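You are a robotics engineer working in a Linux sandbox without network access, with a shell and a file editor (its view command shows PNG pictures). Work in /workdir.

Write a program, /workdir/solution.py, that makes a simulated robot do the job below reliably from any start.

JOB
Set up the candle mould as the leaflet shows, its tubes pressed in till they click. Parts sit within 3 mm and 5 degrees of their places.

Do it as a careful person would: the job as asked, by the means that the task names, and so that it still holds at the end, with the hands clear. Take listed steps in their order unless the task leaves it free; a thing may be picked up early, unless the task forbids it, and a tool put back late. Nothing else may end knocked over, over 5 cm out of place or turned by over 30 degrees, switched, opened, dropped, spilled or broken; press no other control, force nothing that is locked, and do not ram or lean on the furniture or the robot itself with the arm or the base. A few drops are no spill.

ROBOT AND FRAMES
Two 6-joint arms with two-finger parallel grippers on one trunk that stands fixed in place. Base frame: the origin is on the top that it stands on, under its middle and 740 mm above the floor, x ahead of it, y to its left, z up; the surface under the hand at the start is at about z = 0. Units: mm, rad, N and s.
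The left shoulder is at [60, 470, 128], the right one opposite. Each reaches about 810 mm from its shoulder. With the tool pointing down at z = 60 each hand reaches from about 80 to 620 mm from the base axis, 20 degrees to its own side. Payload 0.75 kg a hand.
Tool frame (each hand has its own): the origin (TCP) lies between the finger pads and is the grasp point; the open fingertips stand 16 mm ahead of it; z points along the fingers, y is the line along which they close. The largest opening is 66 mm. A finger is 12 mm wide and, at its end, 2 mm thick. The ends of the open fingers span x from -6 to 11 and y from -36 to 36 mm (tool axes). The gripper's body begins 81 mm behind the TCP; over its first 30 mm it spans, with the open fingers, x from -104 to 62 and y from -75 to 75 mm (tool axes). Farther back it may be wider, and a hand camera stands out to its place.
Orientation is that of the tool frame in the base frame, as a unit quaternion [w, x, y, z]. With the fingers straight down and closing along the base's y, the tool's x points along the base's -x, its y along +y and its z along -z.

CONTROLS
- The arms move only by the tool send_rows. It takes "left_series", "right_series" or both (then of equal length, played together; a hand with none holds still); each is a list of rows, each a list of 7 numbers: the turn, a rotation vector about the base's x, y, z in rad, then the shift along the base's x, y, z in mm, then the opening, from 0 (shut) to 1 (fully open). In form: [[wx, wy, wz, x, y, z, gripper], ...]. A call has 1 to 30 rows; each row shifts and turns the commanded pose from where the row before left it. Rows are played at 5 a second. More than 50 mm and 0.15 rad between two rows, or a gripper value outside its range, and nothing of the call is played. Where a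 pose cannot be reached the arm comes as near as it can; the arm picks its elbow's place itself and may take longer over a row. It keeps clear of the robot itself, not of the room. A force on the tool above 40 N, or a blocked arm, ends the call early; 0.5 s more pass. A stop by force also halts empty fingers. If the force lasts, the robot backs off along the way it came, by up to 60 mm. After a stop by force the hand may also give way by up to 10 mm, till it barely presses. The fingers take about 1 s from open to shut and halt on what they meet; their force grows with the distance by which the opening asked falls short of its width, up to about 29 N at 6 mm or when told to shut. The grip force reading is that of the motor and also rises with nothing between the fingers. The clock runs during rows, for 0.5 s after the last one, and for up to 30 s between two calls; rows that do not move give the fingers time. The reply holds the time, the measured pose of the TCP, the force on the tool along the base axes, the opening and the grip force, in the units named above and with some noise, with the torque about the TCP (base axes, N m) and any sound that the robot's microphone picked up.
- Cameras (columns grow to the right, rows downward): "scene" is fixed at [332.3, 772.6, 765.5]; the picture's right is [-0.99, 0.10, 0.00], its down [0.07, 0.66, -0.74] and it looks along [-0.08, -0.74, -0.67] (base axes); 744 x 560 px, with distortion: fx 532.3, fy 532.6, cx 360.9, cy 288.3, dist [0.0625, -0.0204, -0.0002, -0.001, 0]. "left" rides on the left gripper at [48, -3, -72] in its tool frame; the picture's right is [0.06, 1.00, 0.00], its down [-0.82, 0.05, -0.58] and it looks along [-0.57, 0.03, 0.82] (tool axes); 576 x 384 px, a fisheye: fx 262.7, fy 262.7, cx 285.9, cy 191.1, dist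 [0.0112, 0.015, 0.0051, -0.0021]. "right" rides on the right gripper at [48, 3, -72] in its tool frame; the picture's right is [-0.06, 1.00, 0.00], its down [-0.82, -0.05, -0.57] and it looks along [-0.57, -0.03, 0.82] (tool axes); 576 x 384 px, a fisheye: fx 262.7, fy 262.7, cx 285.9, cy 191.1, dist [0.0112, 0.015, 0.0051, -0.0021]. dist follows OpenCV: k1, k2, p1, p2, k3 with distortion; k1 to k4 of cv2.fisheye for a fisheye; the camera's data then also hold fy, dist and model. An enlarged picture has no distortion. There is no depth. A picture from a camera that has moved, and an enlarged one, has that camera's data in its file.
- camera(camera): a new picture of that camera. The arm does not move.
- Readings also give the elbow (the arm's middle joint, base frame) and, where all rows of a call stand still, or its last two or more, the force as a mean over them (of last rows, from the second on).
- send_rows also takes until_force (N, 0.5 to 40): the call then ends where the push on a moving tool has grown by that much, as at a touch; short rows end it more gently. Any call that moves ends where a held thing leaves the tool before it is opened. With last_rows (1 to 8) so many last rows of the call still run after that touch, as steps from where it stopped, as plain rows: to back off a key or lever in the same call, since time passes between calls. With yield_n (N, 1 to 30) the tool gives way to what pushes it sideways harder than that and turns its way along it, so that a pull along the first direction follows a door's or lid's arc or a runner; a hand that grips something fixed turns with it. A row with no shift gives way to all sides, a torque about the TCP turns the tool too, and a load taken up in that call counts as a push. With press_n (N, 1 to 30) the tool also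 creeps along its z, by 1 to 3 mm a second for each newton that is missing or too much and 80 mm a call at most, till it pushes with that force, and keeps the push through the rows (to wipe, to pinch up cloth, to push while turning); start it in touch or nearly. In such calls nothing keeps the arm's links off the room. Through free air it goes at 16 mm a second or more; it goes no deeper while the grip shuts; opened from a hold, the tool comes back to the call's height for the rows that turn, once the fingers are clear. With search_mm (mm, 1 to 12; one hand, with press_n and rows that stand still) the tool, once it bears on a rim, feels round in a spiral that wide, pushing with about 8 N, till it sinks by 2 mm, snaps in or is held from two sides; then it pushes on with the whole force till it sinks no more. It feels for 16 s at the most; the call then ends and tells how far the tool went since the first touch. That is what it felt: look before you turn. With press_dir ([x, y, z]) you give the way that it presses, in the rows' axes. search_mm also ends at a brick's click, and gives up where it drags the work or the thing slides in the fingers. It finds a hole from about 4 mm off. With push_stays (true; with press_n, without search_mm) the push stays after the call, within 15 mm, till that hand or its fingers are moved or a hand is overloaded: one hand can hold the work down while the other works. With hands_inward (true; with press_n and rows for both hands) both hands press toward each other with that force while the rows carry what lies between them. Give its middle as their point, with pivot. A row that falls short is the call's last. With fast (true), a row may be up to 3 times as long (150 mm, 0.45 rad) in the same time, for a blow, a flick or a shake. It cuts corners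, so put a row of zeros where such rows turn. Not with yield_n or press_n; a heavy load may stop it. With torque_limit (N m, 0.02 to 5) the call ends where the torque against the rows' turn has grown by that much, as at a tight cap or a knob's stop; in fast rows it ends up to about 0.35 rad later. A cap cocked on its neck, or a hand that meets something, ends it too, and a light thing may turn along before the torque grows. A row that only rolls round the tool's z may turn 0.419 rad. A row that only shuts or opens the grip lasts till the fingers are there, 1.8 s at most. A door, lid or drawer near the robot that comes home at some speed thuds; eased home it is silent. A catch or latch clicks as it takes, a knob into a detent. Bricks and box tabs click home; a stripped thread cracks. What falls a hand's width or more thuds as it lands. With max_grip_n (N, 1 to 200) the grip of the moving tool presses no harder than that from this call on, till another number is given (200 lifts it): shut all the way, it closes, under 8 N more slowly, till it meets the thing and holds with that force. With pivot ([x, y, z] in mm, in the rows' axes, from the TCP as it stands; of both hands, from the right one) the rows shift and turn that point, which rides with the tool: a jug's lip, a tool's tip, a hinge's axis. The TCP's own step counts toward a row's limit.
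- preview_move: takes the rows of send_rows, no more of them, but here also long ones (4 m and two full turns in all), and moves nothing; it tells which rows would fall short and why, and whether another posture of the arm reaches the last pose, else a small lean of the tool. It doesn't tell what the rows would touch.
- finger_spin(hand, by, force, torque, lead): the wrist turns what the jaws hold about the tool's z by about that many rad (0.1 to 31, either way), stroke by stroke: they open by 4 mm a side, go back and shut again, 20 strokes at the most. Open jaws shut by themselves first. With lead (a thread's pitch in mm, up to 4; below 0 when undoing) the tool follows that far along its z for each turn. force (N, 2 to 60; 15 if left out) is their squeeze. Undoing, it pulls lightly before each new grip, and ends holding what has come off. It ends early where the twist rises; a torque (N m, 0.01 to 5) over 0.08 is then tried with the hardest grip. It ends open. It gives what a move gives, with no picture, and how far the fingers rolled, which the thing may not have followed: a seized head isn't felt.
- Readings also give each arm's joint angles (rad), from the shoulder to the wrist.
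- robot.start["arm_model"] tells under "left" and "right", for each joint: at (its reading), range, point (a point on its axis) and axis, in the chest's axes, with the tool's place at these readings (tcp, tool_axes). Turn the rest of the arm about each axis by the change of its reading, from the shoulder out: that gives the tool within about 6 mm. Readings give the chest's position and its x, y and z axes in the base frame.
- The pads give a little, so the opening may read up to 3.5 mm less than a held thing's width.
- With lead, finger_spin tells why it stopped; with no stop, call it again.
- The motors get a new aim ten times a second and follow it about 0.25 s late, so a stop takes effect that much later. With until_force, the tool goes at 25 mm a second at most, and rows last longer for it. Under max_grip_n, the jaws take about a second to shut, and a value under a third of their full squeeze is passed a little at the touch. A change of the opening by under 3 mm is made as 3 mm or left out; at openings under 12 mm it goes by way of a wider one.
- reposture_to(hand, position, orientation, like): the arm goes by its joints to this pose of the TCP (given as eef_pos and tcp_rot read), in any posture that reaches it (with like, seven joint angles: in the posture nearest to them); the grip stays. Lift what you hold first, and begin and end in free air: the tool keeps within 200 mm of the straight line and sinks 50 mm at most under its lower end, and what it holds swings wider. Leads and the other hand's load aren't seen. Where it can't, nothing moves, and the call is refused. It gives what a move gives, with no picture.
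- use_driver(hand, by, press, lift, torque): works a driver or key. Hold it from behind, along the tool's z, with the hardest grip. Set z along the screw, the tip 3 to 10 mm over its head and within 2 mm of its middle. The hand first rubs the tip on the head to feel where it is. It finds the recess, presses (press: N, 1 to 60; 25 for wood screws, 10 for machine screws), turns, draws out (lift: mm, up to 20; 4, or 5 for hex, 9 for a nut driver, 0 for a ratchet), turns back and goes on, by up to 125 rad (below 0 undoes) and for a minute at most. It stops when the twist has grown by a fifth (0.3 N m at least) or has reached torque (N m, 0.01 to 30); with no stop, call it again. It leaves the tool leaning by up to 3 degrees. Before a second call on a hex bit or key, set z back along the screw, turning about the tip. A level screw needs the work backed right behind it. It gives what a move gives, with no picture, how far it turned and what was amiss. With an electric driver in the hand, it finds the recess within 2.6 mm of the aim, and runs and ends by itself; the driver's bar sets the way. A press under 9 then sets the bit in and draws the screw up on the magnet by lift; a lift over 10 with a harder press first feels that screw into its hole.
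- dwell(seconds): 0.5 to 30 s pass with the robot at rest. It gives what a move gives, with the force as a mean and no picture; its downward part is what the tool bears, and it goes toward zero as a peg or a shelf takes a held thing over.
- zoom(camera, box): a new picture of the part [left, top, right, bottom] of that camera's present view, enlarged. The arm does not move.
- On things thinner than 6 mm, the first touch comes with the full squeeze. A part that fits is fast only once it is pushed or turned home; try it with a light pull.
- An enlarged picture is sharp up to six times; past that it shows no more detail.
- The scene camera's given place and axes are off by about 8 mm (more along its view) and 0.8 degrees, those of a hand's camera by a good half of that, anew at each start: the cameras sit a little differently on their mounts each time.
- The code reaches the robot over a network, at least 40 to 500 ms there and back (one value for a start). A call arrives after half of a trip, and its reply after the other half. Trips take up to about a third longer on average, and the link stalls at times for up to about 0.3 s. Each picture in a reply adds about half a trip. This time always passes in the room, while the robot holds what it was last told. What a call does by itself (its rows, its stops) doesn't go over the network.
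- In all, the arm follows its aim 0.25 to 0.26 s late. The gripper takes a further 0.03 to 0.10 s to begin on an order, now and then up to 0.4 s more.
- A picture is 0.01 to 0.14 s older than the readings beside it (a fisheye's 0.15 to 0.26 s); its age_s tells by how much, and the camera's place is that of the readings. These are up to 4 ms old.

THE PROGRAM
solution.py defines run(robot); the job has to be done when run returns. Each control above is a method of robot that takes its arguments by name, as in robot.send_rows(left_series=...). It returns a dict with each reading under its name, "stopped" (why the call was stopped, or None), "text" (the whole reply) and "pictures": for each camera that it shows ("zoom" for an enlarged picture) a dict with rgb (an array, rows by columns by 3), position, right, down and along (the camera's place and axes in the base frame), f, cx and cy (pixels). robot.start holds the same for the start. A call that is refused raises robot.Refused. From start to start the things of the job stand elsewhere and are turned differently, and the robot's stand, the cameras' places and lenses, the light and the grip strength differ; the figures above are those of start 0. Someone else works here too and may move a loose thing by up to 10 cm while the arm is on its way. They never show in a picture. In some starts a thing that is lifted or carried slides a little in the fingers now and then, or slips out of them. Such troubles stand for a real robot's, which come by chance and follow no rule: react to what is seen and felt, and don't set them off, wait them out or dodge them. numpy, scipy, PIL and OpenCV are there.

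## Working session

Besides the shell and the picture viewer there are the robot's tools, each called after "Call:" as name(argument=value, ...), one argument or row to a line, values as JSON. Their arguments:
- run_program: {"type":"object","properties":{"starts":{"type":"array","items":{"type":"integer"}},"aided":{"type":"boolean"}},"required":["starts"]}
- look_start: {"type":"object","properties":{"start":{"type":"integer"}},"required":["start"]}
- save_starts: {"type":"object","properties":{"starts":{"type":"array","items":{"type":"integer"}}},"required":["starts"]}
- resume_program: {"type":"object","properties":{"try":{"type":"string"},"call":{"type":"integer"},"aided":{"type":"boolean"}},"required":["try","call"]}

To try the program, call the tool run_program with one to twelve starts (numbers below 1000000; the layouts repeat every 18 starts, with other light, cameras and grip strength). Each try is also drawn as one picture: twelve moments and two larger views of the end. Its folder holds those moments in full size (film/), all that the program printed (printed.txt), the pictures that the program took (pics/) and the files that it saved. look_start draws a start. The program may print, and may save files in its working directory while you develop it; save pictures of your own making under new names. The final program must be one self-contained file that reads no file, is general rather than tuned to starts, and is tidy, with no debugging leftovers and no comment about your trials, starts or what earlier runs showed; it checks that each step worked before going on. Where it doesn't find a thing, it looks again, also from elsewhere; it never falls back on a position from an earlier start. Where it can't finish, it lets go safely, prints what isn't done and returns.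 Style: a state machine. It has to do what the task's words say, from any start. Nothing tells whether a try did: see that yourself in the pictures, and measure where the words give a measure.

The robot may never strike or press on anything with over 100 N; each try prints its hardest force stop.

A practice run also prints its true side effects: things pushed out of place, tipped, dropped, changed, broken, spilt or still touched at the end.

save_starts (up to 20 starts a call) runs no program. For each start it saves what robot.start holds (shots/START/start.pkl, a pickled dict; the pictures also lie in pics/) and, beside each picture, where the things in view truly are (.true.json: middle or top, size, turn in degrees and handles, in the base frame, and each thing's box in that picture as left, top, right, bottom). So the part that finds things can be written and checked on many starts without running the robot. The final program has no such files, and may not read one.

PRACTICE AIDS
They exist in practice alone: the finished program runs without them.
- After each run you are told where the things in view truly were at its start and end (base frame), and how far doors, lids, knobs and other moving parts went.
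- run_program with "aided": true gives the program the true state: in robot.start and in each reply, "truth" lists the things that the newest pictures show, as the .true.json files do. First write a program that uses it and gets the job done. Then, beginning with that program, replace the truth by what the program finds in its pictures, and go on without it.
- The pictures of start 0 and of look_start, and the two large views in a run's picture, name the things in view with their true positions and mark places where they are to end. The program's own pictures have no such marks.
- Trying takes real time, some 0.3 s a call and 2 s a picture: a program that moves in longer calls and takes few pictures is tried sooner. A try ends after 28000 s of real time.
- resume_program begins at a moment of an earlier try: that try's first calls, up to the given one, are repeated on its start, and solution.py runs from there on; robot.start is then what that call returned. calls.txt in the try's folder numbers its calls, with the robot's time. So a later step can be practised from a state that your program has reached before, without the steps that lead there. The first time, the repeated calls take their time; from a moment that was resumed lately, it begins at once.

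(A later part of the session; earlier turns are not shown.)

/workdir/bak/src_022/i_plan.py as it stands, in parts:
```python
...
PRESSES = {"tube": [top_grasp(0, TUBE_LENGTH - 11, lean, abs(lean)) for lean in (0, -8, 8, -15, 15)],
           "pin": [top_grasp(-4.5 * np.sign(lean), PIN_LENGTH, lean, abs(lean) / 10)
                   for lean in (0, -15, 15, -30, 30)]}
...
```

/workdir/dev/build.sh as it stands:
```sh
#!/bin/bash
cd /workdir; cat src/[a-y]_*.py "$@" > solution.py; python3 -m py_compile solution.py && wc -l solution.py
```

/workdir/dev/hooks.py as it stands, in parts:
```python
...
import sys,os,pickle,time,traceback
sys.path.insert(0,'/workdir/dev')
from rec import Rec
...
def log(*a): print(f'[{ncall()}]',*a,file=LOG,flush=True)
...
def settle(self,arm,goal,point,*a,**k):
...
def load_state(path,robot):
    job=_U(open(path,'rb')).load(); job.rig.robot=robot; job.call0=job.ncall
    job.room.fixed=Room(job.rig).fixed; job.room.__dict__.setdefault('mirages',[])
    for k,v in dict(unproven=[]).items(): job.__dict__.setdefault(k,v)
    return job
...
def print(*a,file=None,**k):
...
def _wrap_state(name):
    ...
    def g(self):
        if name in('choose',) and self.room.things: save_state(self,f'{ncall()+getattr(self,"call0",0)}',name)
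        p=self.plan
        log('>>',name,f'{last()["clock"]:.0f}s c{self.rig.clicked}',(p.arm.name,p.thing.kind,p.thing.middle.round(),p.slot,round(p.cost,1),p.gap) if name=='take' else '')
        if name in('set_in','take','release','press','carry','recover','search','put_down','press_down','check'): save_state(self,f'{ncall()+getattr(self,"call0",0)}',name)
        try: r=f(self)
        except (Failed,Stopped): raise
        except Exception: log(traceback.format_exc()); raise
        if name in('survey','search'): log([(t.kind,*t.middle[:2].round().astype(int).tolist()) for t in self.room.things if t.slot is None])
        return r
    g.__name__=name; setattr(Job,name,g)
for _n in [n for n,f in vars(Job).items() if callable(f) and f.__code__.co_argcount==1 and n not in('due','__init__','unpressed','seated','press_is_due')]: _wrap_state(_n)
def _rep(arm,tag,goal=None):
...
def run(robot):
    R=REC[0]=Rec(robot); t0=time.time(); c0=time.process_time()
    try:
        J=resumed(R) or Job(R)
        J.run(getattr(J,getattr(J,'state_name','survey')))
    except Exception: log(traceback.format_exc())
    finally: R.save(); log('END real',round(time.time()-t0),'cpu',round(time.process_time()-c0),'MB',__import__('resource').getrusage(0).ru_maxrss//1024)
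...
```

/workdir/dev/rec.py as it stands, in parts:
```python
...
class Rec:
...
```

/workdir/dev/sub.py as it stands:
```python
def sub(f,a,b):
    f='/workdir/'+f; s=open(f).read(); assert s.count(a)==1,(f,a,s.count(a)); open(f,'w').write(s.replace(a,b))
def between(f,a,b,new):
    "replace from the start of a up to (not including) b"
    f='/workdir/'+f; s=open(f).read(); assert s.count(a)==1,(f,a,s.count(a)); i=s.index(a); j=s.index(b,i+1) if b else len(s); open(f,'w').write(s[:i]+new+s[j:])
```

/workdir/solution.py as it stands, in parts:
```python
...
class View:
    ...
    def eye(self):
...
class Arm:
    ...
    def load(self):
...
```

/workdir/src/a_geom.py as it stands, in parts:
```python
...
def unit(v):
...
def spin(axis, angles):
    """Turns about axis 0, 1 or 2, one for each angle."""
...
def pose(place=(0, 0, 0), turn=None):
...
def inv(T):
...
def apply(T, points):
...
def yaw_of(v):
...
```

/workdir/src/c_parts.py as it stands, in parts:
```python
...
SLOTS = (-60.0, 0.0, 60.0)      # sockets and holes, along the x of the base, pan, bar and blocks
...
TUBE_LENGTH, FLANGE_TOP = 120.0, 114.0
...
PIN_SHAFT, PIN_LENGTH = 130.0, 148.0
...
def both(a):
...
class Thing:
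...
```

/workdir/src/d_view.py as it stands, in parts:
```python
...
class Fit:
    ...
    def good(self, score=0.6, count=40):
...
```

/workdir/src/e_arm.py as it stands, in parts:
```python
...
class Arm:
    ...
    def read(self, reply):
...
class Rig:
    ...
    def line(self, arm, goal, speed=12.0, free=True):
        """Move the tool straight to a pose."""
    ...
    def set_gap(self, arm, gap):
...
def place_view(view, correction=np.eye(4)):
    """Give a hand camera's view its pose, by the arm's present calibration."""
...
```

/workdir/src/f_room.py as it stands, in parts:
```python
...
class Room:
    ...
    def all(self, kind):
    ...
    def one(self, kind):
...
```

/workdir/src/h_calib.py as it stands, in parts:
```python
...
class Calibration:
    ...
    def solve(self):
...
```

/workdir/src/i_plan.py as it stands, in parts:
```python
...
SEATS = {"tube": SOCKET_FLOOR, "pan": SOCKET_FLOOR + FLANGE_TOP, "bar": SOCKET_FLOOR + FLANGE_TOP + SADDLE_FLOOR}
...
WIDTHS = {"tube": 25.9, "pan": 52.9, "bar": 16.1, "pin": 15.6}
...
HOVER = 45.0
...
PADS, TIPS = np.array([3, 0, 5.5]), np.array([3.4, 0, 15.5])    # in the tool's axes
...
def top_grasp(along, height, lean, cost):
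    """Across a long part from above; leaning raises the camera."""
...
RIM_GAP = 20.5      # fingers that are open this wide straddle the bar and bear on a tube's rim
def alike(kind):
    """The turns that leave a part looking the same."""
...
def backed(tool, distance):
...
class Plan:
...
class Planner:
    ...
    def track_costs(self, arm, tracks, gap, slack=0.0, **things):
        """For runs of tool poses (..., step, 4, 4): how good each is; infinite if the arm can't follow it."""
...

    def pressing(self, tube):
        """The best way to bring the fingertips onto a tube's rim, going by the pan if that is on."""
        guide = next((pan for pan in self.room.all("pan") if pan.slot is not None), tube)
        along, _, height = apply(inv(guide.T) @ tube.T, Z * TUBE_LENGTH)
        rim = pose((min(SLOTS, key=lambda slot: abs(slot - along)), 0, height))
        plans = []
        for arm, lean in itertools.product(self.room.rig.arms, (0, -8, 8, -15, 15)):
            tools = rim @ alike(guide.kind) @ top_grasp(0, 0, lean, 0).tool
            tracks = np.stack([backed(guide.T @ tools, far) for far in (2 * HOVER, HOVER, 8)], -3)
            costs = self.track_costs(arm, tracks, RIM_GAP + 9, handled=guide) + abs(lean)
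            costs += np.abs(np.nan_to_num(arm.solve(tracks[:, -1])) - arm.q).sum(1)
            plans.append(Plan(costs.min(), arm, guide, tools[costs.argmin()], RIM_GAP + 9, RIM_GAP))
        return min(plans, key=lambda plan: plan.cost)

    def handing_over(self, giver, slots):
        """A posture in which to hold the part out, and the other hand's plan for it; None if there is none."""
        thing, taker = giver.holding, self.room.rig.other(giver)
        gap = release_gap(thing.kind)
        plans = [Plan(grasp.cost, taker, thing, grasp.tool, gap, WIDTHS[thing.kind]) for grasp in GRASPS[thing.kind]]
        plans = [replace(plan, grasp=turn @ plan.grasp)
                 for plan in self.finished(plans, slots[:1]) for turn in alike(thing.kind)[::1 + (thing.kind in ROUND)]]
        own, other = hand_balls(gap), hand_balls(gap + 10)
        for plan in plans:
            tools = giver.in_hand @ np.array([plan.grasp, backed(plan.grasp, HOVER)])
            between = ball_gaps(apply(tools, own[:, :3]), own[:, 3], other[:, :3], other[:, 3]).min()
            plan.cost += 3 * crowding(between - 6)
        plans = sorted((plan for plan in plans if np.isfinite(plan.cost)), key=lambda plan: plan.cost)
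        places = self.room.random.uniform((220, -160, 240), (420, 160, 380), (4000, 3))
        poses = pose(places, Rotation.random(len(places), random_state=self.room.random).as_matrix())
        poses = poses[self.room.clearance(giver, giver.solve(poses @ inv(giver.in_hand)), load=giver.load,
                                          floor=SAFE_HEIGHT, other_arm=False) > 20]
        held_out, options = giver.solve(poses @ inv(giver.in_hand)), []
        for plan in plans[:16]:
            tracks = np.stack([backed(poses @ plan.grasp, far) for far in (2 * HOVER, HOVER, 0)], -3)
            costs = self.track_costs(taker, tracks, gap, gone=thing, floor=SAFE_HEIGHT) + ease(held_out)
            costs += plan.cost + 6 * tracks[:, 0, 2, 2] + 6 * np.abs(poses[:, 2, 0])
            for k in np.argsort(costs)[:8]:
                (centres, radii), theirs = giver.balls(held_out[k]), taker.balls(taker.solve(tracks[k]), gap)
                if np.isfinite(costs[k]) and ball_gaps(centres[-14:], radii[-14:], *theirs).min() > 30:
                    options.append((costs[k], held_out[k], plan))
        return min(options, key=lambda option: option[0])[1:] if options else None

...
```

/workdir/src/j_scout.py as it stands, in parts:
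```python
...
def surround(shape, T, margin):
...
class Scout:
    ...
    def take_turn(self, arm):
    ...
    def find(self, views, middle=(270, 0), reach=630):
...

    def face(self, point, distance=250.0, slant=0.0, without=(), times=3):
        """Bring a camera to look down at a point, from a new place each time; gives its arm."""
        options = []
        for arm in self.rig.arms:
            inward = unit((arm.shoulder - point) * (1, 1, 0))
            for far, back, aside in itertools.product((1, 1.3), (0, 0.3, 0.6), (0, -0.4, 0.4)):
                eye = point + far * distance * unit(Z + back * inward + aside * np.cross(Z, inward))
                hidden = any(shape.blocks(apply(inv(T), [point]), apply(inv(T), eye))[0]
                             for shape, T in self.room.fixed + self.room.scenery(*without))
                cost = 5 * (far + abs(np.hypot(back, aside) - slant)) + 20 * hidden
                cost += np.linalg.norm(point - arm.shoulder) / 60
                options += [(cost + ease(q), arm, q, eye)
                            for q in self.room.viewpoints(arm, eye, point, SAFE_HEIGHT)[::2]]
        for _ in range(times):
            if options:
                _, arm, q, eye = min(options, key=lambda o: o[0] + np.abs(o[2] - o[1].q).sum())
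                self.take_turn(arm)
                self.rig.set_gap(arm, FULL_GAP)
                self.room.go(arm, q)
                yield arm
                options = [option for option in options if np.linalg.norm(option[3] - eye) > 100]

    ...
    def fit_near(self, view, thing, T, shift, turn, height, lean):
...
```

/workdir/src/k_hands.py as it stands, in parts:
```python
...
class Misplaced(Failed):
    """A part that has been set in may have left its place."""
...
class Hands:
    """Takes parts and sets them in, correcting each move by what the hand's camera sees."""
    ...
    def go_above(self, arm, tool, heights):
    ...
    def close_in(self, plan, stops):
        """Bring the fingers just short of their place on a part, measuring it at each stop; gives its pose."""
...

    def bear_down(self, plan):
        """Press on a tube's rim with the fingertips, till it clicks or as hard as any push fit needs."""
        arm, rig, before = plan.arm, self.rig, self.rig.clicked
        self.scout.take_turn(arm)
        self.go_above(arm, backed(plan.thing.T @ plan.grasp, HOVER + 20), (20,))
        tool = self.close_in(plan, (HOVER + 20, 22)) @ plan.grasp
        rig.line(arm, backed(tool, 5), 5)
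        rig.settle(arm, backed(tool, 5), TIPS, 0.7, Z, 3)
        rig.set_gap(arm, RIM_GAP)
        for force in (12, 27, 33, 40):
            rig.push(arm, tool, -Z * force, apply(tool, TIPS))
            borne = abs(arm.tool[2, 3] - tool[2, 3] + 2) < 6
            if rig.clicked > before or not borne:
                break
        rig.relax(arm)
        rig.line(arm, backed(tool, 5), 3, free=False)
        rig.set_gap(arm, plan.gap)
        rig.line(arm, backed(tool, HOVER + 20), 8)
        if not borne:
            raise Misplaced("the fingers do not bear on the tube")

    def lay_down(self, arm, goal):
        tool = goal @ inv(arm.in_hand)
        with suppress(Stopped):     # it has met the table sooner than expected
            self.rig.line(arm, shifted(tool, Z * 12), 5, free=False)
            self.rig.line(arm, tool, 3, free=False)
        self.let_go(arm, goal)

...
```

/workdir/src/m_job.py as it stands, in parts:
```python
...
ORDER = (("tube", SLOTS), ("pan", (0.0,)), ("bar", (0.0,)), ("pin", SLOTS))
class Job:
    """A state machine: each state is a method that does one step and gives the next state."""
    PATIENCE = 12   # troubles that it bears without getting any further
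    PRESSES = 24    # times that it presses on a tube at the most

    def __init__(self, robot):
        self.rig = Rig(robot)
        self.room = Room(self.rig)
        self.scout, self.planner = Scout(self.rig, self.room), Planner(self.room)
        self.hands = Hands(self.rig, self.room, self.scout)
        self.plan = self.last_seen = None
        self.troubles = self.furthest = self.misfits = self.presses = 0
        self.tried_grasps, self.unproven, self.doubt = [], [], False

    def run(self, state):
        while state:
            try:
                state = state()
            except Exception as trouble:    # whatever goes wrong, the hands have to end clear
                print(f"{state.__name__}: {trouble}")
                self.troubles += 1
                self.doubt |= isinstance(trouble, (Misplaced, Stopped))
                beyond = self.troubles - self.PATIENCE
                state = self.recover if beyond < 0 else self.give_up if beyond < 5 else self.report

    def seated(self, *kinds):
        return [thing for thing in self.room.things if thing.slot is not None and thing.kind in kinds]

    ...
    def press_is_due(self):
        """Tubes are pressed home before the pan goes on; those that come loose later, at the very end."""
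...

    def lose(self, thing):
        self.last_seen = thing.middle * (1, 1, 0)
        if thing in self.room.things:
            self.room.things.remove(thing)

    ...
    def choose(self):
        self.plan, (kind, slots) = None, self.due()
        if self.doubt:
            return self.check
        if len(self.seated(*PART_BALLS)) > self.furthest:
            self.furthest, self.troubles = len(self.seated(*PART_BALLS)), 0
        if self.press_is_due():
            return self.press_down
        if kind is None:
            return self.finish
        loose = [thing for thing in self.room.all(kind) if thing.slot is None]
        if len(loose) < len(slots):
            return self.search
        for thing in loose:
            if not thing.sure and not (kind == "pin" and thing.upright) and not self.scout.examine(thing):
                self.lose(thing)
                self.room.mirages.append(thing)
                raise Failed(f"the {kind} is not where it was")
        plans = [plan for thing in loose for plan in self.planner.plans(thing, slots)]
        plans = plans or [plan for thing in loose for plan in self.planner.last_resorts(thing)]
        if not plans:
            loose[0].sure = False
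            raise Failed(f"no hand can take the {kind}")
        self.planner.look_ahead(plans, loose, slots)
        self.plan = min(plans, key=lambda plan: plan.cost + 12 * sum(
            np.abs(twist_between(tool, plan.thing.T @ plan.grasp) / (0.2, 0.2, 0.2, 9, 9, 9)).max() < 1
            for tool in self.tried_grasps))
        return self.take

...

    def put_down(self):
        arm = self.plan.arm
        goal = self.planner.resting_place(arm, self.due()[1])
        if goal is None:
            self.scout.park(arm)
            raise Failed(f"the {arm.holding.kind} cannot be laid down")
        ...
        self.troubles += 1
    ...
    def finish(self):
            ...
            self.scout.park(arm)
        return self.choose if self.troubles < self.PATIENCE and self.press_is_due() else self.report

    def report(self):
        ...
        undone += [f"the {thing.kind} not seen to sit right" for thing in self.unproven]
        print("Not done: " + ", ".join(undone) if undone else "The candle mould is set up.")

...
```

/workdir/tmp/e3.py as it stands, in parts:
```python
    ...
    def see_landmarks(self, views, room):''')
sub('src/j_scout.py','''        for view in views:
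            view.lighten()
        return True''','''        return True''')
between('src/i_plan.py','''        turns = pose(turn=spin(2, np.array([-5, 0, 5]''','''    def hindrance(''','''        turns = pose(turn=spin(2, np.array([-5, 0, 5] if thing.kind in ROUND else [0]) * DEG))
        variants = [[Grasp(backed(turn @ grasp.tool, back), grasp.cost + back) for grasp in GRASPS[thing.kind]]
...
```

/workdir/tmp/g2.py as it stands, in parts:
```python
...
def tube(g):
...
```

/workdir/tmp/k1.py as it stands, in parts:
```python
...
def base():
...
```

```bash
cd /workdir; cp -r src bak/src_043; cat > tmp/p50.py <<'EOF'
import sys; sys.path.insert(0,'dev')
from sub import *
sub('src/j_scout.py','''    def face(self, point, distance=250.0, slant=0.0, without=(), times=3):
        """Bring a camera to look down at a point, from a new place each time; gives its arm."""
        options = []
        for arm in self.rig.arms:
            inward = unit((arm.shoulder - point) * (1, 1, 0))
''','''    def face(self, point, distance=250.0, slant=0.0, without=(), times=3, along=None):
        """Bring a camera to look down at a point, from a new place each time; gives its arm.

        It slants toward the arm's shoulder or, if a level line is given, along that.
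        """
        options = []
        for arm in self.rig.arms:
            inward = unit((arm.shoulder - point) * (1, 1, 0))
            inward = inward if along is None else along * np.copysign(1, along @ inward)
''')
between('src/i_plan.py','    def pressing(self, tube):','    def handing_over(','''    def from_above(self, thing, places, gap, width):
        """The best way to bring the open fingertips down to one of these poses in a thing's axes."""
        plans = []
        for arm, lean in itertools.product(self.room.rig.arms, (0, -8, 8, -15, 15)):
            tools = places @ top_grasp(0, 0, lean, 0).tool
            tracks = np.stack([backed(thing.T @ tools, far) for far in (2 * HOVER, HOVER, 8)], -3)
            costs = self.track_costs(arm, tracks, gap, handled=thing) + abs(lean)
            costs += np.abs(np.nan_to_num(arm.solve(tracks[:, -1])) - arm.q).sum(1)
            plans.append(Plan(costs.min(), arm, thing, tools[costs.argmin()], gap, width))
        return min(plans, key=lambda plan: plan.cost)

    def pressing(self, tube):
        """Fingertips on a tube's rim, going by the pan if that is on."""
        guide = next((pan for pan in self.room.all("pan") if pan.slot is not None), tube)
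        along, _, height = apply(inv(guide.T) @ tube.T, Z * TUBE_LENGTH)
        rim = pose((min(SLOTS, key=lambda slot: abs(slot - along)), 0, height))
        return self.from_above(guide, rim @ alike(guide.kind), RIM_GAP + 9, RIM_GAP)

    def shoving(self, pin, shift):
        """Fingers that close along a level shift, round a point a little beyond where it brings a pin's head."""
        shift = shift @ pin.T[:3, :3]
        middle = shift + 1.5 * unit(shift) + Z * (PIN_SHAFT + 6)
        places = pose(middle, spin(2, yaw_of(shift) + np.array(both(np.pi / 2))))
        return self.from_above(pin, places, WIDTHS["pin"] + 20, WIDTHS["pin"])

''')
sub('src/k_hands.py','''    def bear_down(self, plan):
        """Press on a tube's rim with the fingertips, till it clicks or as hard as any push fit needs."""
        arm, rig, before = plan.arm, self.rig, self.rig.clicked
        self.scout.take_turn(arm)
        self.go_above(arm, backed(plan.thing.T @ plan.grasp, HOVER + 20), (20,))
        tool = self.close_in(plan, (HOVER + 20, 22)) @ plan.grasp
''','''    def come_down_on(self, plan):
        """Bring the fingers just over their place on a part in the mould; gives its pose."""
        self.scout.take_turn(plan.arm)
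        self.go_above(plan.arm, backed(plan.thing.T @ plan.grasp, HOVER + 20), (20,))
        return self.close_in(plan, (HOVER + 20, 22))

    def bear_down(self, plan):
        """Press on a tube's rim with the fingertips, till it clicks or as hard as any push fit needs."""
        arm, rig, before = plan.arm, self.rig, self.rig.clicked
        tool = self.come_down_on(plan) @ plan.grasp
''')
sub('src/k_hands.py','''    def lay_down(self, arm, goal):''','''    def shove(self, plan, shift):
        """Close the fingers till one has shoved a pin's head by this much; the other stays clear of it."""
        arm, rig, T = plan.arm, self.rig, self.come_down_on(plan)
        tool = T @ plan.grasp
        rig.line(arm, tool, 5)
        rig.settle(arm, tool, TIPS, 0.8, tool[:3, 0], 3)
        beside = apply(inv(arm.tool), apply(T, Z * (PIN_SHAFT + 6)) + shift)[1]
        rig.set_gap(arm, plan.width + 2 * max(abs(beside), 0.7))
        rig.set_gap(arm, plan.gap)
        rig.line(arm, backed(tool, HOVER + 20), 8)

    def lay_down(self, arm, goal):''')
s=open('src/k_hands.py').read()
s+='''
    def gauge(self, arm, pins):
        """For each pin, the level shift that would bring it over its socket; nothing if the view doesn't tell."""
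        stand = Thing("stand", self.room.one("base").T)
        view = self.rig.view(arm, np.vstack([surround(thing.shape, thing.T, 4) for thing in (stand, *pins)]))
        fit = self.scout.fit_near(view, stand, stand.T, 3, 1.5, 3, 0.4)
        if not fit.good(0.7, 260):
            return {}
        place_view(view, stand.T @ inv(fit.T))
        fits = {pin: self.scout.fit_near(view, pin, pin.T, 1.5, 0.1, 0.1, 0.1) for pin in pins}
        if not all(fit.good(0.7) for fit in fits.values()):
            return {}
        return {pin: (pin.T - fit.T)[:3, 3] * (1, 1, 0) for pin, fit in fits.items()}
'''
open('src/k_hands.py','w').write(s)
sub('src/m_job.py','''    PRESSES = 24    # times that it presses on a tube at the most
''','''    PRESSES = 24    # times that it presses on a tube at the most
    GAUGINGS = 5    # times that it measures the finished mould at the most
    AIM, TOLERANCE = 2.0, 3.0   # mm by which a pin stands beside its place: as it is left, and as the job allows
''')
sub('src/m_job.py','''        self.troubles = self.furthest = self.misfits = self.presses = 0
        self.tried_grasps, self.unproven, self.doubt = [], [], False
''','''        self.troubles = self.furthest = self.misfits = self.presses = self.gaugings = 0
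        self.tried_grasps, self.unproven, self.shifts, self.doubt = [], [], {}, False
''')
sub('src/m_job.py','''        if kind is None:
            return self.finish
''','''        if kind is None:
            return self.gauge if self.gaugings < self.GAUGINGS else self.finish
''')
sub('src/m_job.py','''    def lose(self, thing):''','''    def farthest_off(self):
        return max(map(np.linalg.norm, self.shifts.values()), default=np.inf)

    def lose(self, thing):''')
sub('src/m_job.py','''    def put_down(self):''','''    def gauge(self):
        """Each part has some play on the one below, and that adds up: measure the pins against the sockets."""
        self.gaugings, self.shifts, base = self.gaugings + 1, {}, self.room.one("base").T
        for arm in self.scout.face(apply(base, Z * SEATS["bar"]), 200, 0.6, self.room.things, along=base[:3, 1]):
            self.shifts = self.hands.gauge(arm, self.seated("pin"))
            if self.shifts:
                return self.centre if self.farthest_off() > self.AIM and self.gaugings < self.GAUGINGS else self.finish
        raise Misplaced("the pins cannot be measured")

    def centre(self):
        """Shove the pin that is farthest off to its place; it takes the bar and the pan along."""
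        pin, shift = max(self.shifts.items(), key=lambda item: np.linalg.norm(item[1]))
        plan = self.planner.shoving(pin, shift)
        if not np.isfinite(plan.cost):
            return self.finish
        self.doubt, self.shifts = True, {}
        self.hands.shove(plan, shift)
        return self.choose

    def put_down(self):''')
sub('src/m_job.py','''        print("Not done: "''','''        undone += ["the pins not measured to be in their places"] * (self.farthest_off() > self.TOLERANCE)
        print("Not done: "''')
sub('dev/hooks.py',"'seated','press_is_due')","'seated','press_is_due','farthest_off')")
sub('dev/hooks.py',"dict(unproven=[])","dict(unproven=[],gaugings=0,shifts={})")
sub('dev/hooks.py',"'press_down','check'): save_state","'press_down','check','gauge','centre'): save_state")
s=open('dev/hooks.py').read()
s+='''_gauge=Hands.gauge
def gauge(self,arm,pins):
    r=_gauge(self,arm,pins)
    log('   GAUGE',arm.name,((arm.tool@arm.mount)[:3,3]-self.room.one('base').T[:3,3]).round(),[(int(round(p.T[1,3],-1)),*(-s[:2]).round(1).tolist()) for p,s in sorted(r.items(),key=lambda i:i[0].T[1,3])]); return r
Hands.gauge=gauge
_shove=Hands.shove
def shove(self,plan,shift):
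    log('   SHOVE',plan.arm.name,int(round(plan.thing.T[1,3],-1)),shift.round(1),round(plan.cost,1)); _shove(self,plan,shift)
    log('   gaps',[r.get(plan.arm.name+'_opening') for n,k,r in REC[0].log[-4:]])
Hands.shove=shove
'''
open('dev/hooks.py','w').write(s)
EOF
python3 tmp/p50.py && dev/build.sh dev/hooks.py; awk 'length>120{print FILENAME": "FNR}' src/*.py; ls tmp/resume_* | tail -3; tail -n2 $(ls -t tmp/resume_* | head -2); for n in 179 180 182 196 200 185 176 178; do d=$(ls -d runs/04[0-2]_start$n); echo $d $(grep '>> finish' $d/out.txt|tail -1) $(ls $d | grep state_ | sed 's/state_//;s/.pkl//' | sort -n | tail -2); done; tail -5 runs/042_start196/calls.txt | cut -c1-150
```

```text
2602 solution.py
runs/040_start179 [355] >> finish 710s c3 348 355
runs/040_start180 [330] >> finish 627s c3 323 330
runs/041_start182 [441] >> finish 856s c3 431 441
runs/042_start196 [416] >> finish 776s c3 409 416
runs/042_start200 [350] >> finish 709s c3 342 350
runs/041_start185 [367] >> finish 761s c3 355 367
runs/040_start176 [392] >> finish 779s c3 385 392
runs/040_start178 [369] >> finish 870s c3 362 369
413 777.2 s zoom
414 778.2 s zoom
415 778.9 s zoom
416 780.6 s zoom
417 786.3 s send_rowsls: cannot access 'tmp/resume_*': No such file or directory
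ls: cannot access 'tmp/resume_*': No such file or directory
```

```bash
cd /workdir; echo /workdir/runs/042_start196/state_416.pkl > tmp/resume_196; echo /workdir/runs/040_start180/state_330.pkl > tmp/resume_180; python3 - <<'EOF'
import sys; sys.path.insert(0,'/workdir/dev')
from sub import *
sub('dev/hooks.py',"        J.run(getattr(J,getattr(J,'state_name','survey')))","        J.run(getattr(J,getattr(J,'state_name','survey')))  ")
EOF
python3 - <<'EOF'
import pickletools,re
b=open('/workdir/runs/042_start196/state_416.pkl','rb').read()
i=b.find(b'state_name'); print(b[i:i+30])
EOF
```

```text
b'state_name\x94\x8c\x06choose\x94\x8c\x05ncall\x94M\xa0'
```

Call:
resume_program(
  try="042_start196",
  call=416,
)

```text
start 196: the simulator could not run this start; take another
```

```bash
cd /workdir; ls runs | tail -4; ls -la runs/044* 2>/dev/null | head -20; wc -l solution.py bak/solution_final.py; diff -rq src bak/src_043; ps aux --sort=-%cpu | head -5 | cut -c1-160; free -m | head -2
```

```text
043_start208
043_start209
043_start210
044_start196
total 46591924
drwxr-xr-x  5 agent agent        4096 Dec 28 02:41 .
drwxr-xr-x 84 agent agent        4096 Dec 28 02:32 ..
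drwxr-xr-x  2 agent agent        4096 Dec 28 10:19 .link
drwxr-xr-x  2 agent agent        4096 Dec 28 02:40 fits
-rw-r--r--  1 agent agent 42577124970 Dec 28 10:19 out.txt
drwxr-xr-x  2 agent agent        4096 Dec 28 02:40 pics
-rw-r--r--  1 agent agent  5122059456 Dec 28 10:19 printed.txt
-rw-r--r--  1 agent agent      130429 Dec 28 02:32 solution.py
-rw-r--r--  1 agent agent     1345170 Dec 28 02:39 state_416.pkl
-rw-r--r--  1 agent agent     1345308 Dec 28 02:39 state_418.pkl
-rw-r--r--  1 agent agent     1345128 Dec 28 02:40 state_430.pkl
-rw-r--r--  1 agent agent     1345128 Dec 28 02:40 state_437.pkl
-rw-r--r--  1 agent agent     1345307 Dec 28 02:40 state_440.pkl
-rw-r--r--  1 agent agent     1345307 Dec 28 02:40 state_445.pkl
-rw-r--r--  1 agent agent     1345307 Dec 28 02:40 state_450.pkl
-rw-r--r--  1 agent agent     1345308 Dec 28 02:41 state_455.pkl
  2602 solution.py
  2417 bak/solution_final.py
  5019 total
Files src/i_plan.py and bak/src_043/i_plan.py differ
Files src/j_scout.py and bak/src_043/j_scout.py differ
Files src/k_hands.py and bak/src_043/k_hands.py differ
Files src/m_job.py and bak/src_043/m_job.py differ
USER       PID %CPU %MEM    VSZ   RSS TTY      STAT START   TIME COMMAND
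root         1  0.6  0.3  67868 14980 ?        S<Ll Dec27   6:43 /process_api --firecracker-init --addr 0.0.0.0:2024 --max-ws-buffer-size 32768 --block-local-co
root      5948  0.4  0.0      0     0 ?        I    00:01   2:39 [kdamond.0]
root        51  0.1  0.0      0     0 ?        S    Dec27   1:48 [kswapd0]
               total        used        free      shared  buff/cache   available
Mem:            3984         355        3594          13         264        3628
```

```bash
cd /workdir/runs/044_start196; df -h /workdir | tail -1; head -c 20000 printed.txt | cut -c1-160 | uniq -c | head -20; echo ----; head -c 60000 out.txt | cut -c1-170 | head -110; echo ----; tail -c 1200 out.txt; tail -c 300 printed.txt
```

```text
/dev/vda        252G   55G   27G  68% /
    312 report: can't multiply sequence by non-int of type 'numpy.bool'
      1 report: can't multiply sequence 
----
[0] >> choose 781s c3 
[0] >> gauge 781s c3 
[2]    fit1 gauge stand 0.72 n307 m0.47 [-0.3  0.2  0.1 -1.8 -2.8 -0.4]
[2]    fit2 gauge pin 0.84 n76 m0.47 [-0.  -0.  -0.   1.5  2.3  0. ]
[2]    fit3 gauge pin 0.89 n75 m0.44 [-0.  -0.  -0.   0.6  1.5  0. ]
[2]    fit4 gauge pin 0.86 n77 m0.48 [ 0.  -0.  -0.   1.2  2.6  0. ]
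[2]    GAUGE right [-53. -72. 329.] [(-60, 0.6, 1.5), (0, 1.5, 2.3), (60, 1.2, 2.6)]
[2] >> centre 783s c3 
[2]    SHOVE left 60 [-1.2 -2.6 -0. ] 6.2
[7]    fit5 measure pin 0.87 n75 m0.47 [ 0.2 -0.3 -0.   1.5  3.2  3.7]
[9]    fit6 measure pin 0.92 n75 m0.52 [-0.   0.   0.  -0.7 -0.2 -0.8]
[10]    settle 4.4 -> [ 0.3 -0.2 -0.5] [-0.  -0.1 -0.1] 1
[11]    settle 0.7 -> [-0.1 -0.2  0.7] [0.  0.1 0.1] 0
[14]    gaps [35.1, 19.2, 35.1, 35.1]
[14] >> choose 809s c3 
[14] >> check 809s c3 
[17]    fit7 measure bar 0.95 n208 m0.68 [ 0.5 -0.1  0.5  0.1  0.5  1.3]
[17]    fit8 inspect pin 0.99 n76 m0.57 [-0.1 -0.1 -0.   0.7  0.7  0. ]
[17]    fit9 inspect pin 1.00 n76 m0.60 [-0.9 -0.8 -0.   2.  -0.7  0.9]
[17]    inspect True pin 
[18]    fit10 measure bar 0.94 n208 m0.68 [ 0.4 -0.2  0.5 -0.3  1.3  1.6]
[18]    fit11 inspect pin 0.97 n78 m0.55 [-0.1  0.   0.  -0.3 -0.1 -0.3]
[18]    fit12 inspect pin 0.97 n78 m0.55 [-0.8 -0.1  0.  -0.2 -1.6 -0. ]
[18]    inspect True pin 
[19]    fit13 measure bar 0.94 n210 m0.67 [ 0.6 -0.1  0.5 -0.1  0.5  1.3]
[19]    fit14 inspect pin 0.95 n76 m0.54 [-0.1 -0.1  0.  -0.2 -0.9  0.1]
[19]    fit15 inspect pin 0.95 n76 m0.55 [-0.5 -0.7  0.   0.9 -1.7  0.9]
[19]    inspect True pin 
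[20]    fit16 measure stand 0.79 n530 m0.57 [ 0.2 -0.2 -0.   0.4  0.9 -0.1]
[20]    fit17 inspect pan 0.86 n518 m0.60 [0.2 0.1 0.2 0.1 0.9 1.1]
[20]    fit18 inspect pan 0.86 n516 m0.61 [ 0.3  0.2  0.3 -0.   1.   1.2]
[20]    inspect True pan 
[21]    fit19 measure pan 0.88 n515 m0.59 [ 0.5  0.1  0.2 -0.1  1.3  1.2]
[21]    fit20 inspect bar 0.94 n208 m0.68 [ 0.2 -0.2  0.3 -0.3 -0.6  0.3]
[21]    fit21 inspect bar 0.97 n215 m0.69 [ 0.9 -0.5  0.7 -0.7 -0.4  1.4]
[21]    inspect True bar 
[21] >> choose 813s c3 
[21] >> gauge 813s c3 
[23]    fit22 gauge stand 0.83 n612 m0.60 [ 0.3 -0.2  0.   0.5  1.1 -0.3]
[23]    fit23 gauge pin 0.99 n76 m0.57 [-0.  -0.  -0.   1.2  0.2  0. ]
[23]    fit24 gauge pin 0.95 n78 m0.56 [-0.  -0.   0.   0.7 -0.5  0. ]
[23]    fit25 gauge pin 0.93 n40 m0.43 [ 0.   0.  -0.   0.  -0.9  0. ]
[23]    GAUGE left [-98.  64. 312.] [(-60, 0.7, -0.5), (0, 1.2, 0.2), (60, 0.0, -0.9)]
[23] >> finish 822s c3 
[24] >> report 828s c3 
[24] Traceback (most recent call last):
  File "solution.py", line 2554, in g
    try: r=f(self)
           ~^^^^^^
  File "solution.py", line 2479, in report
    undone += ["the pins not measured to be in their places"] * (self.farthest_off() > self.TOLERANCE)
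              ~~~~~~~~~~~~~~~~~~~~~~~~~~~~~~~~~~~~~~~~~~~~~~~~^~~~~~~~~~~~~~~~~~~~~~~~~~~~~~~~~~~~~~~~
TypeError: can't multiply sequence by non-int of type 'numpy.bool'

[24] PRINT report: can't multiply sequence by non-int of type 'numpy.bool'
[24] >> recover 828s c3 
[24] >> choose 828s c3 
[24] >> gauge 828s c3 
[26]    fit26 gauge stand 0.79 n363 m0.54 [-0.1  0.   0.1 -0.7 -0.5  0.7]
[26]    fit27 gauge pin 0.83 n76 m0.50 [-0.  -0.  -0.   0.9  0.6  0. ]
[26]    fit28 gauge pin 0.86 n76 m0.46 [-0.  -0.  -0.   0.2 -0.   0. ]
[26]    fit29 gauge pin 0.81 n32 m0.33 [ 0.   0.  -0.  -0.  -0.4 -0. ]
[26]    GAUGE right [-55. -71. 327.] []
[28]    fit30 gauge stand 0.82 n629 m0.55 [ 0.5 -0.4  0.3  0.   3.7  0.9]
[28]    fit31 gauge pin 0.92 n77 m0.54 [ 0.  -0.  -0.   1.3  0.5  0. ]
[28]    fit32 gauge pin 0.96 n77 m0.54 [ 0.  -0.   0.   0.6 -0.2  0. ]
[28]    fit33 gauge pin 0.83 n65 m0.44 [ 0.  -0.   0.   0.2 -0.6 -0. ]
[28]    GAUGE right [-132.   -3.  370.] [(-60, 0.6, -0.2), (0, 1.3, 0.5), (60, 0.2, -0.6)]
[28] >> finish 838s c3 
[29] >> report 846s c3 
[29] Traceback (most recent call last):
  File "solution.py", line 2554, in g
    try: r=f(self)
           ~^^^^^^
  File "solution.py", line 2479, in report
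    undone += ["the pins not measured to be in their places"] * (self.farthest_off() > self.TOLERANCE)
              ~~~~~~~~~~~~~~~~~~~~~~~~~~~~~~~~~~~~~~~~~~~~~~~~^~~~~~~~~~~~~~~~~~~~~~~~~~~~~~~~~~~~~~~~
TypeError: can't multiply sequence by non-int of type 'numpy.bool'

[29] PRINT report: can't multiply sequence by non-int of type 'numpy.bool'
[29] >> recover 846s c3 
[29] >> choose 846s c3 
[29] >> gauge 846s c3 
[31]    fit34 gauge stand 0.83 n346 m0.56 [-0.  -0.   0.  -0.2 -0.4  0.7]
[31]    fit35 gauge pin 0.84 n77 m0.50 [ 0.  -0.  -0.   0.9  0.6  0. ]
[31]    fit36 gauge pin 0.86 n76 m0.47 [-0.  -0.   0.   0.2 -0.1  0. ]
[31]    fit37 gauge pin 0.79 n28 m0.33 [ 0.   0.  -0.  -0.1 -0.4 -0. ]
[31]    GAUGE right [-54. -71. 325.] []
[33]    fit38 gauge stand 0.86 n588 m0.58 [ 0.  -0.7  0.2  1.5 -0.4  0.5]
[33]    fit39 gauge pin 0.94 n77 m0.54 [ 0.  -0.  -0.   1.3  0.5  0. ]
[33]    fit40 gauge pin 0.97 n77 m0.54 [ 0.  -0.   0.   0.7 -0.1  0. ]
[33]    fit41 gauge pin 0.85 n66 m0.46 [ 0.  -0.   0.   0.2 -0.6  0. ]
[33]    GAUGE right [-135.   -2.  371.] [(-60, 0.7, -0.1), (0, 1.3, 0.5), (60, 0.2, -0.6)]
[33] >> finish 856s c3 
[34] >> report 863s c3 
[34] Traceback (most recent call last):
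  File "solution.py", line 2554, in g
    try: r=f(self)
           ~^^^^^^
  File "solution.py", line 2479, in report
    undone += ["the pins not measured to be in their places"] * (self.farthest_off() > self.TOLERANCE)
              ~~~~~~~~~~~~~~~~~~~~~~~~~~~~~~~~~~~~~~~~~~~~~~~~^~~~~~~~~~~~~~~~~~~~~~~~~~~~~~~~~~~~~~~~
TypeError: can't multiply sequence by non-int of type 'numpy.bool'

[34] PRINT report: can't multiply sequence by non-int of type 'numpy.bool'
[34] >> recover 863s c3 
[34] >> choose 863s c3 
[34] >> gauge 863s c3 
[36]    fit42 gauge stand 0.76 n340 m0.52 [-0.   0.   0.1 -0.8 -0.4  0.6]
[36]    fit43 gauge pin 0.86 n77 m0.51 [-0.  -0.  -0.   0.9  0.6  0. ]
----
nce by non-int of type 'numpy.bool'

[39] PRINT report: can't multiply sequence by non-int of type 'numpy.bool'
[39] >> report 880s c3 
[39] Traceback (most recent call last):
  File "solution.py", line 2554, in g
    try: r=f(self)
           ~^^^^^^
  File "solution.py", line 2479, in report
    undone += ["the pins not measured to be in their places"] * (self.farthest_off() > self.TOLERANCE)
              ~~~~~~~~~~~~~~~~~~~~~~~~~~~~~~~~~~~~~~~~~~~~~~~~^~~~~~~~~~~~~~~~~~~~~~~~~~~~~~~~~~~~~~~~
TypeError: can't multiply sequence by non-int of type 'numpy.bool'

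[39] PRINT report: can't multiply sequence by non-int of type 'numpy.bool'
[39] >> report 880s c3 
[39] Traceback (most recent call last):
  File "solution.py", line 2554, in g
    try: r=f(self)
           ~^^^^^^
  File "solution.py", line 2479, in report
    undone += ["the pins not measured to be in their places"] * (self.farthest_off() > self.TOLERANCE)
              ~~~~~~~~~~~~~~~~~~~~~~~~~~~~~~~~~~~~~~~~~~~~~~~~^~~~~~~~~~~~~~~~~~~~~~~~~~~~~~~~~~~~~~~~
TypeError: can't multiply sequence by non-int of type 'numpy.bool'

[39] PRINT report: can't multiply sequence by non-int of type 'numpy.bool'
[39] >> report 880s c3 
ly sequence by non-int of type 'numpy.bool'
report: can't multiply sequence by non-int of type 'numpy.bool'
report: can't multiply sequence by non-int of type 'numpy.bool'
report: can't multiply sequence by non-int of type 'numpy.bool'
report: can't multiply sequence by non-int of type 'numpy.bool'
```

```bash
cd /workdir; truncate -s 60000 runs/044_start196/out.txt; truncate -s 2000 runs/044_start196/printed.txt; df -h /workdir | tail -1
cat > tmp/p51.py <<'EOF'
import sys; sys.path.insert(0,'dev')
from sub import *
between('src/m_job.py','    def run(self, state):','    def seated(self','''    def run(self, state):
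        while state and self.troubles < self.PATIENCE + 5:
            try:
                state = state()
            except Exception as trouble:    # whatever goes wrong, the hands have to end clear
                print(f"{state.__name__}: {trouble}")
                self.troubles += 1
                self.doubt |= isinstance(trouble, (Misplaced, Stopped))
                state = self.recover if self.troubles < self.PATIENCE else self.give_up
        self.report()

''')
sub('src/m_job.py','''self.press_is_due() else self.report
''','''self.press_is_due() else None
''')
sub('src/m_job.py','''        undone += ["the pins not measured to be in their places"] * (self.farthest_off() > self.TOLERANCE)
''','''        if self.farthest_off() > self.TOLERANCE:
            undone.append("the pins not measured to be in their places")
''')
sub('dev/hooks.py',"    R=REC[0]=Rec(robot); t0=time.time()","    import threading; w=threading.Timer(2700,lambda:os._exit(3)); w.daemon=True; w.start()\n    R=REC[0]=Rec(robot); t0=time.time()")
EOF
python3 tmp/p51.py && dev/build.sh && sed -n '/^class Job/,/def survey/p;/def gauge(self):/,/def put_down/p;/def give_up/,$p' src/m_job.py
cat > tmp/t_end.py <<'EOF'
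"""Without a robot: the state loop ends and reports, whatever the states do."""
import pickle,sys,io,contextlib,itertools
exec(open('solution.py').read())
start=pickle.load(open('runs/042_start196/log.pkl','rb'))[0][2]
class Dead:
    class Refused(Exception): pass
    def __init__(s,error): s.start,s.error,s.n=start,error,0
    def __getattr__(s,n):
        def f(**k): s.n+=1; raise (s.Refused if s.error is None else s.error)('no')
        return f
for e in (None,TypeError):
    r=Dead(e); o=io.StringIO()
    with contextlib.redirect_stdout(o): run(r)
    print(e,r.n,'calls',len(o.getvalue().splitlines()),'lines;',o.getvalue().splitlines()[-1])
for size in (None,1.0,3.4):
    j=Job(Dead(None)); j.rig.clicked=3
    j.room.things=[Thing(k,np.eye(4),s) for k,slots in ORDER for s in slots]
    j.shifts={} if size is None else {j.room.things[-1]:X*size}
    j.report()
EOF
timeout 300 python3 tmp/t_end.py
```

```text
/dev/vda        252G   11G   72G  13% /
2486 solution.py
class Job:
    """A state machine: each state is a method that does one step and gives the next state."""
    PATIENCE = 12   # troubles that it bears without getting any further
    PRESSES = 24    # times that it presses on a tube at the most
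    GAUGINGS = 5    # times that it measures the finished mould at the most
    AIM, TOLERANCE = 2.0, 3.0   # mm by which a pin stands beside its place: as it is left, and as the job allows

    def __init__(self, robot):
        self.rig = Rig(robot)
        self.room = Room(self.rig)
        self.scout, self.planner = Scout(self.rig, self.room), Planner(self.room)
        self.hands = Hands(self.rig, self.room, self.scout)
        self.plan = self.last_seen = None
        self.troubles = self.furthest = self.misfits = self.presses = self.gaugings = 0
        self.tried_grasps, self.unproven, self.shifts, self.doubt = [], [], {}, False

    def run(self, state):
        while state and self.troubles < self.PATIENCE + 5:
            try:
                state = state()
            except Exception as trouble:    # whatever goes wrong, the hands have to end clear
                print(f"{state.__name__}: {trouble}")
                self.troubles += 1
                self.doubt |= isinstance(trouble, (Misplaced, Stopped))
                state = self.recover if self.troubles < self.PATIENCE else self.give_up
        self.report()

    def seated(self, *kinds):
        return [thing for thing in self.room.things if thing.slot is not None and thing.kind in kinds]

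    def due(self):
        """The kind of part whose turn it is, and its empty places."""
        for kind, slots in ORDER:
            empty = [slot for slot in slots if all(thing.slot != slot for thing in self.seated(kind))]
            if empty:
                return kind, empty
        return None, []

    def unpressed(self):
        return max(len(self.seated("tube")) - self.rig.clicked, 0)

    def press_is_due(self):
        """Tubes are pressed home before the pan goes on; those that come loose later, at the very end."""
        return self.unpressed() and self.presses < self.PRESSES and not (self.due()[0] and self.seated("pan"))

    def farthest_off(self):
        return max(map(np.linalg.norm, self.shifts.values()), default=np.inf)

    def lose(self, thing):
        self.last_seen = thing.middle * (1, 1, 0)
        if thing in self.room.things:
            self.room.things.remove(thing)

    def survey(self):
    def gauge(self):
        """Each part has some play on the one below, and that adds up: measure the pins against the sockets."""
        self.gaugings, self.shifts, base = self.gaugings + 1, {}, self.room.one("base").T
        for arm in self.scout.face(apply(base, Z * SEATS["bar"]), 200, 0.6, self.room.things, along=base[:3, 1]):
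            self.shifts = self.hands.gauge(arm, self.seated("pin"))
            if self.shifts:
                return self.centre if self.farthest_off() > self.AIM and self.gaugings < self.GAUGINGS else self.finish
        raise Misplaced("the pins cannot be measured")

    def centre(self):
        """Shove the pin that is farthest off to its place; it takes the bar and the pan along."""
        pin, shift = max(self.shifts.items(), key=lambda item: np.linalg.norm(item[1]))
        plan = self.planner.shoving(pin, shift)
        if not np.isfinite(plan.cost):
            return self.finish
        self.doubt, self.shifts = True, {}
        self.hands.shove(plan, shift)
        return self.choose

    def put_down(self):
    def give_up(self):
        """Lay down what a hand still holds: in a free place or, failing that, right below."""
        arm = self.plan and self.plan.arm
        if arm and arm.holding and self.troubles < self.PATIENCE + 2:
            return self.put_down if self.recover() == self.carry else self.finish
        if arm and arm.holding:
            self.hands.lay_down(arm, self.planner.place_below(arm))
        return self.finish

    def finish(self):
        for arm in sorted(self.rig.arms, key=lambda arm: abs(arm.tool[1, 3])):
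            self.scout.park(arm)
        return self.choose if self.troubles < self.PATIENCE and self.press_is_due() else None

    def report(self):
        undone = [f"{len(slots) - len(self.seated(kind))} {kind}(s) not set in"
                  for kind, slots in ORDER if len(self.seated(kind)) < len(slots)]
        undone += [f"{self.unpressed()} tube(s) not heard to click"] * bool(self.unpressed())
        undone += [f"the {thing.kind} not seen to sit right" for thing in self.unproven]
        if self.farthest_off() > self.TOLERANCE:
            undone.append("the pins not measured to be in their places")
        print("Not done: " + ", ".join(undone) if undone else "The candle mould is set up.")


def run(robot):
    job = Job(robot)
    job.run(job.survey)
None 17 calls 18 lines; Not done: 3 tube(s) not set in, 1 pan(s) not set in, 1 bar(s) not set in, 3 pin(s) not set in, the pins not measured to be in their places
<class 'TypeError'> 17 calls 18 lines; Not done: 3 tube(s) not set in, 1 pan(s) not set in, 1 bar(s) not set in, 3 pin(s) not set in, the pins not measured to be in their places
Not done: the pins not measured to be in their places
The candle mould is set up.
Not done: the pins not measured to be in their places
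```

```bash
cd /workdir; rm -f tmp/resume_196 tmp/resume_180; cp -r src bak/src_045; dev/build.sh dev/hooks.py
```

```text
2604 solution.py
```

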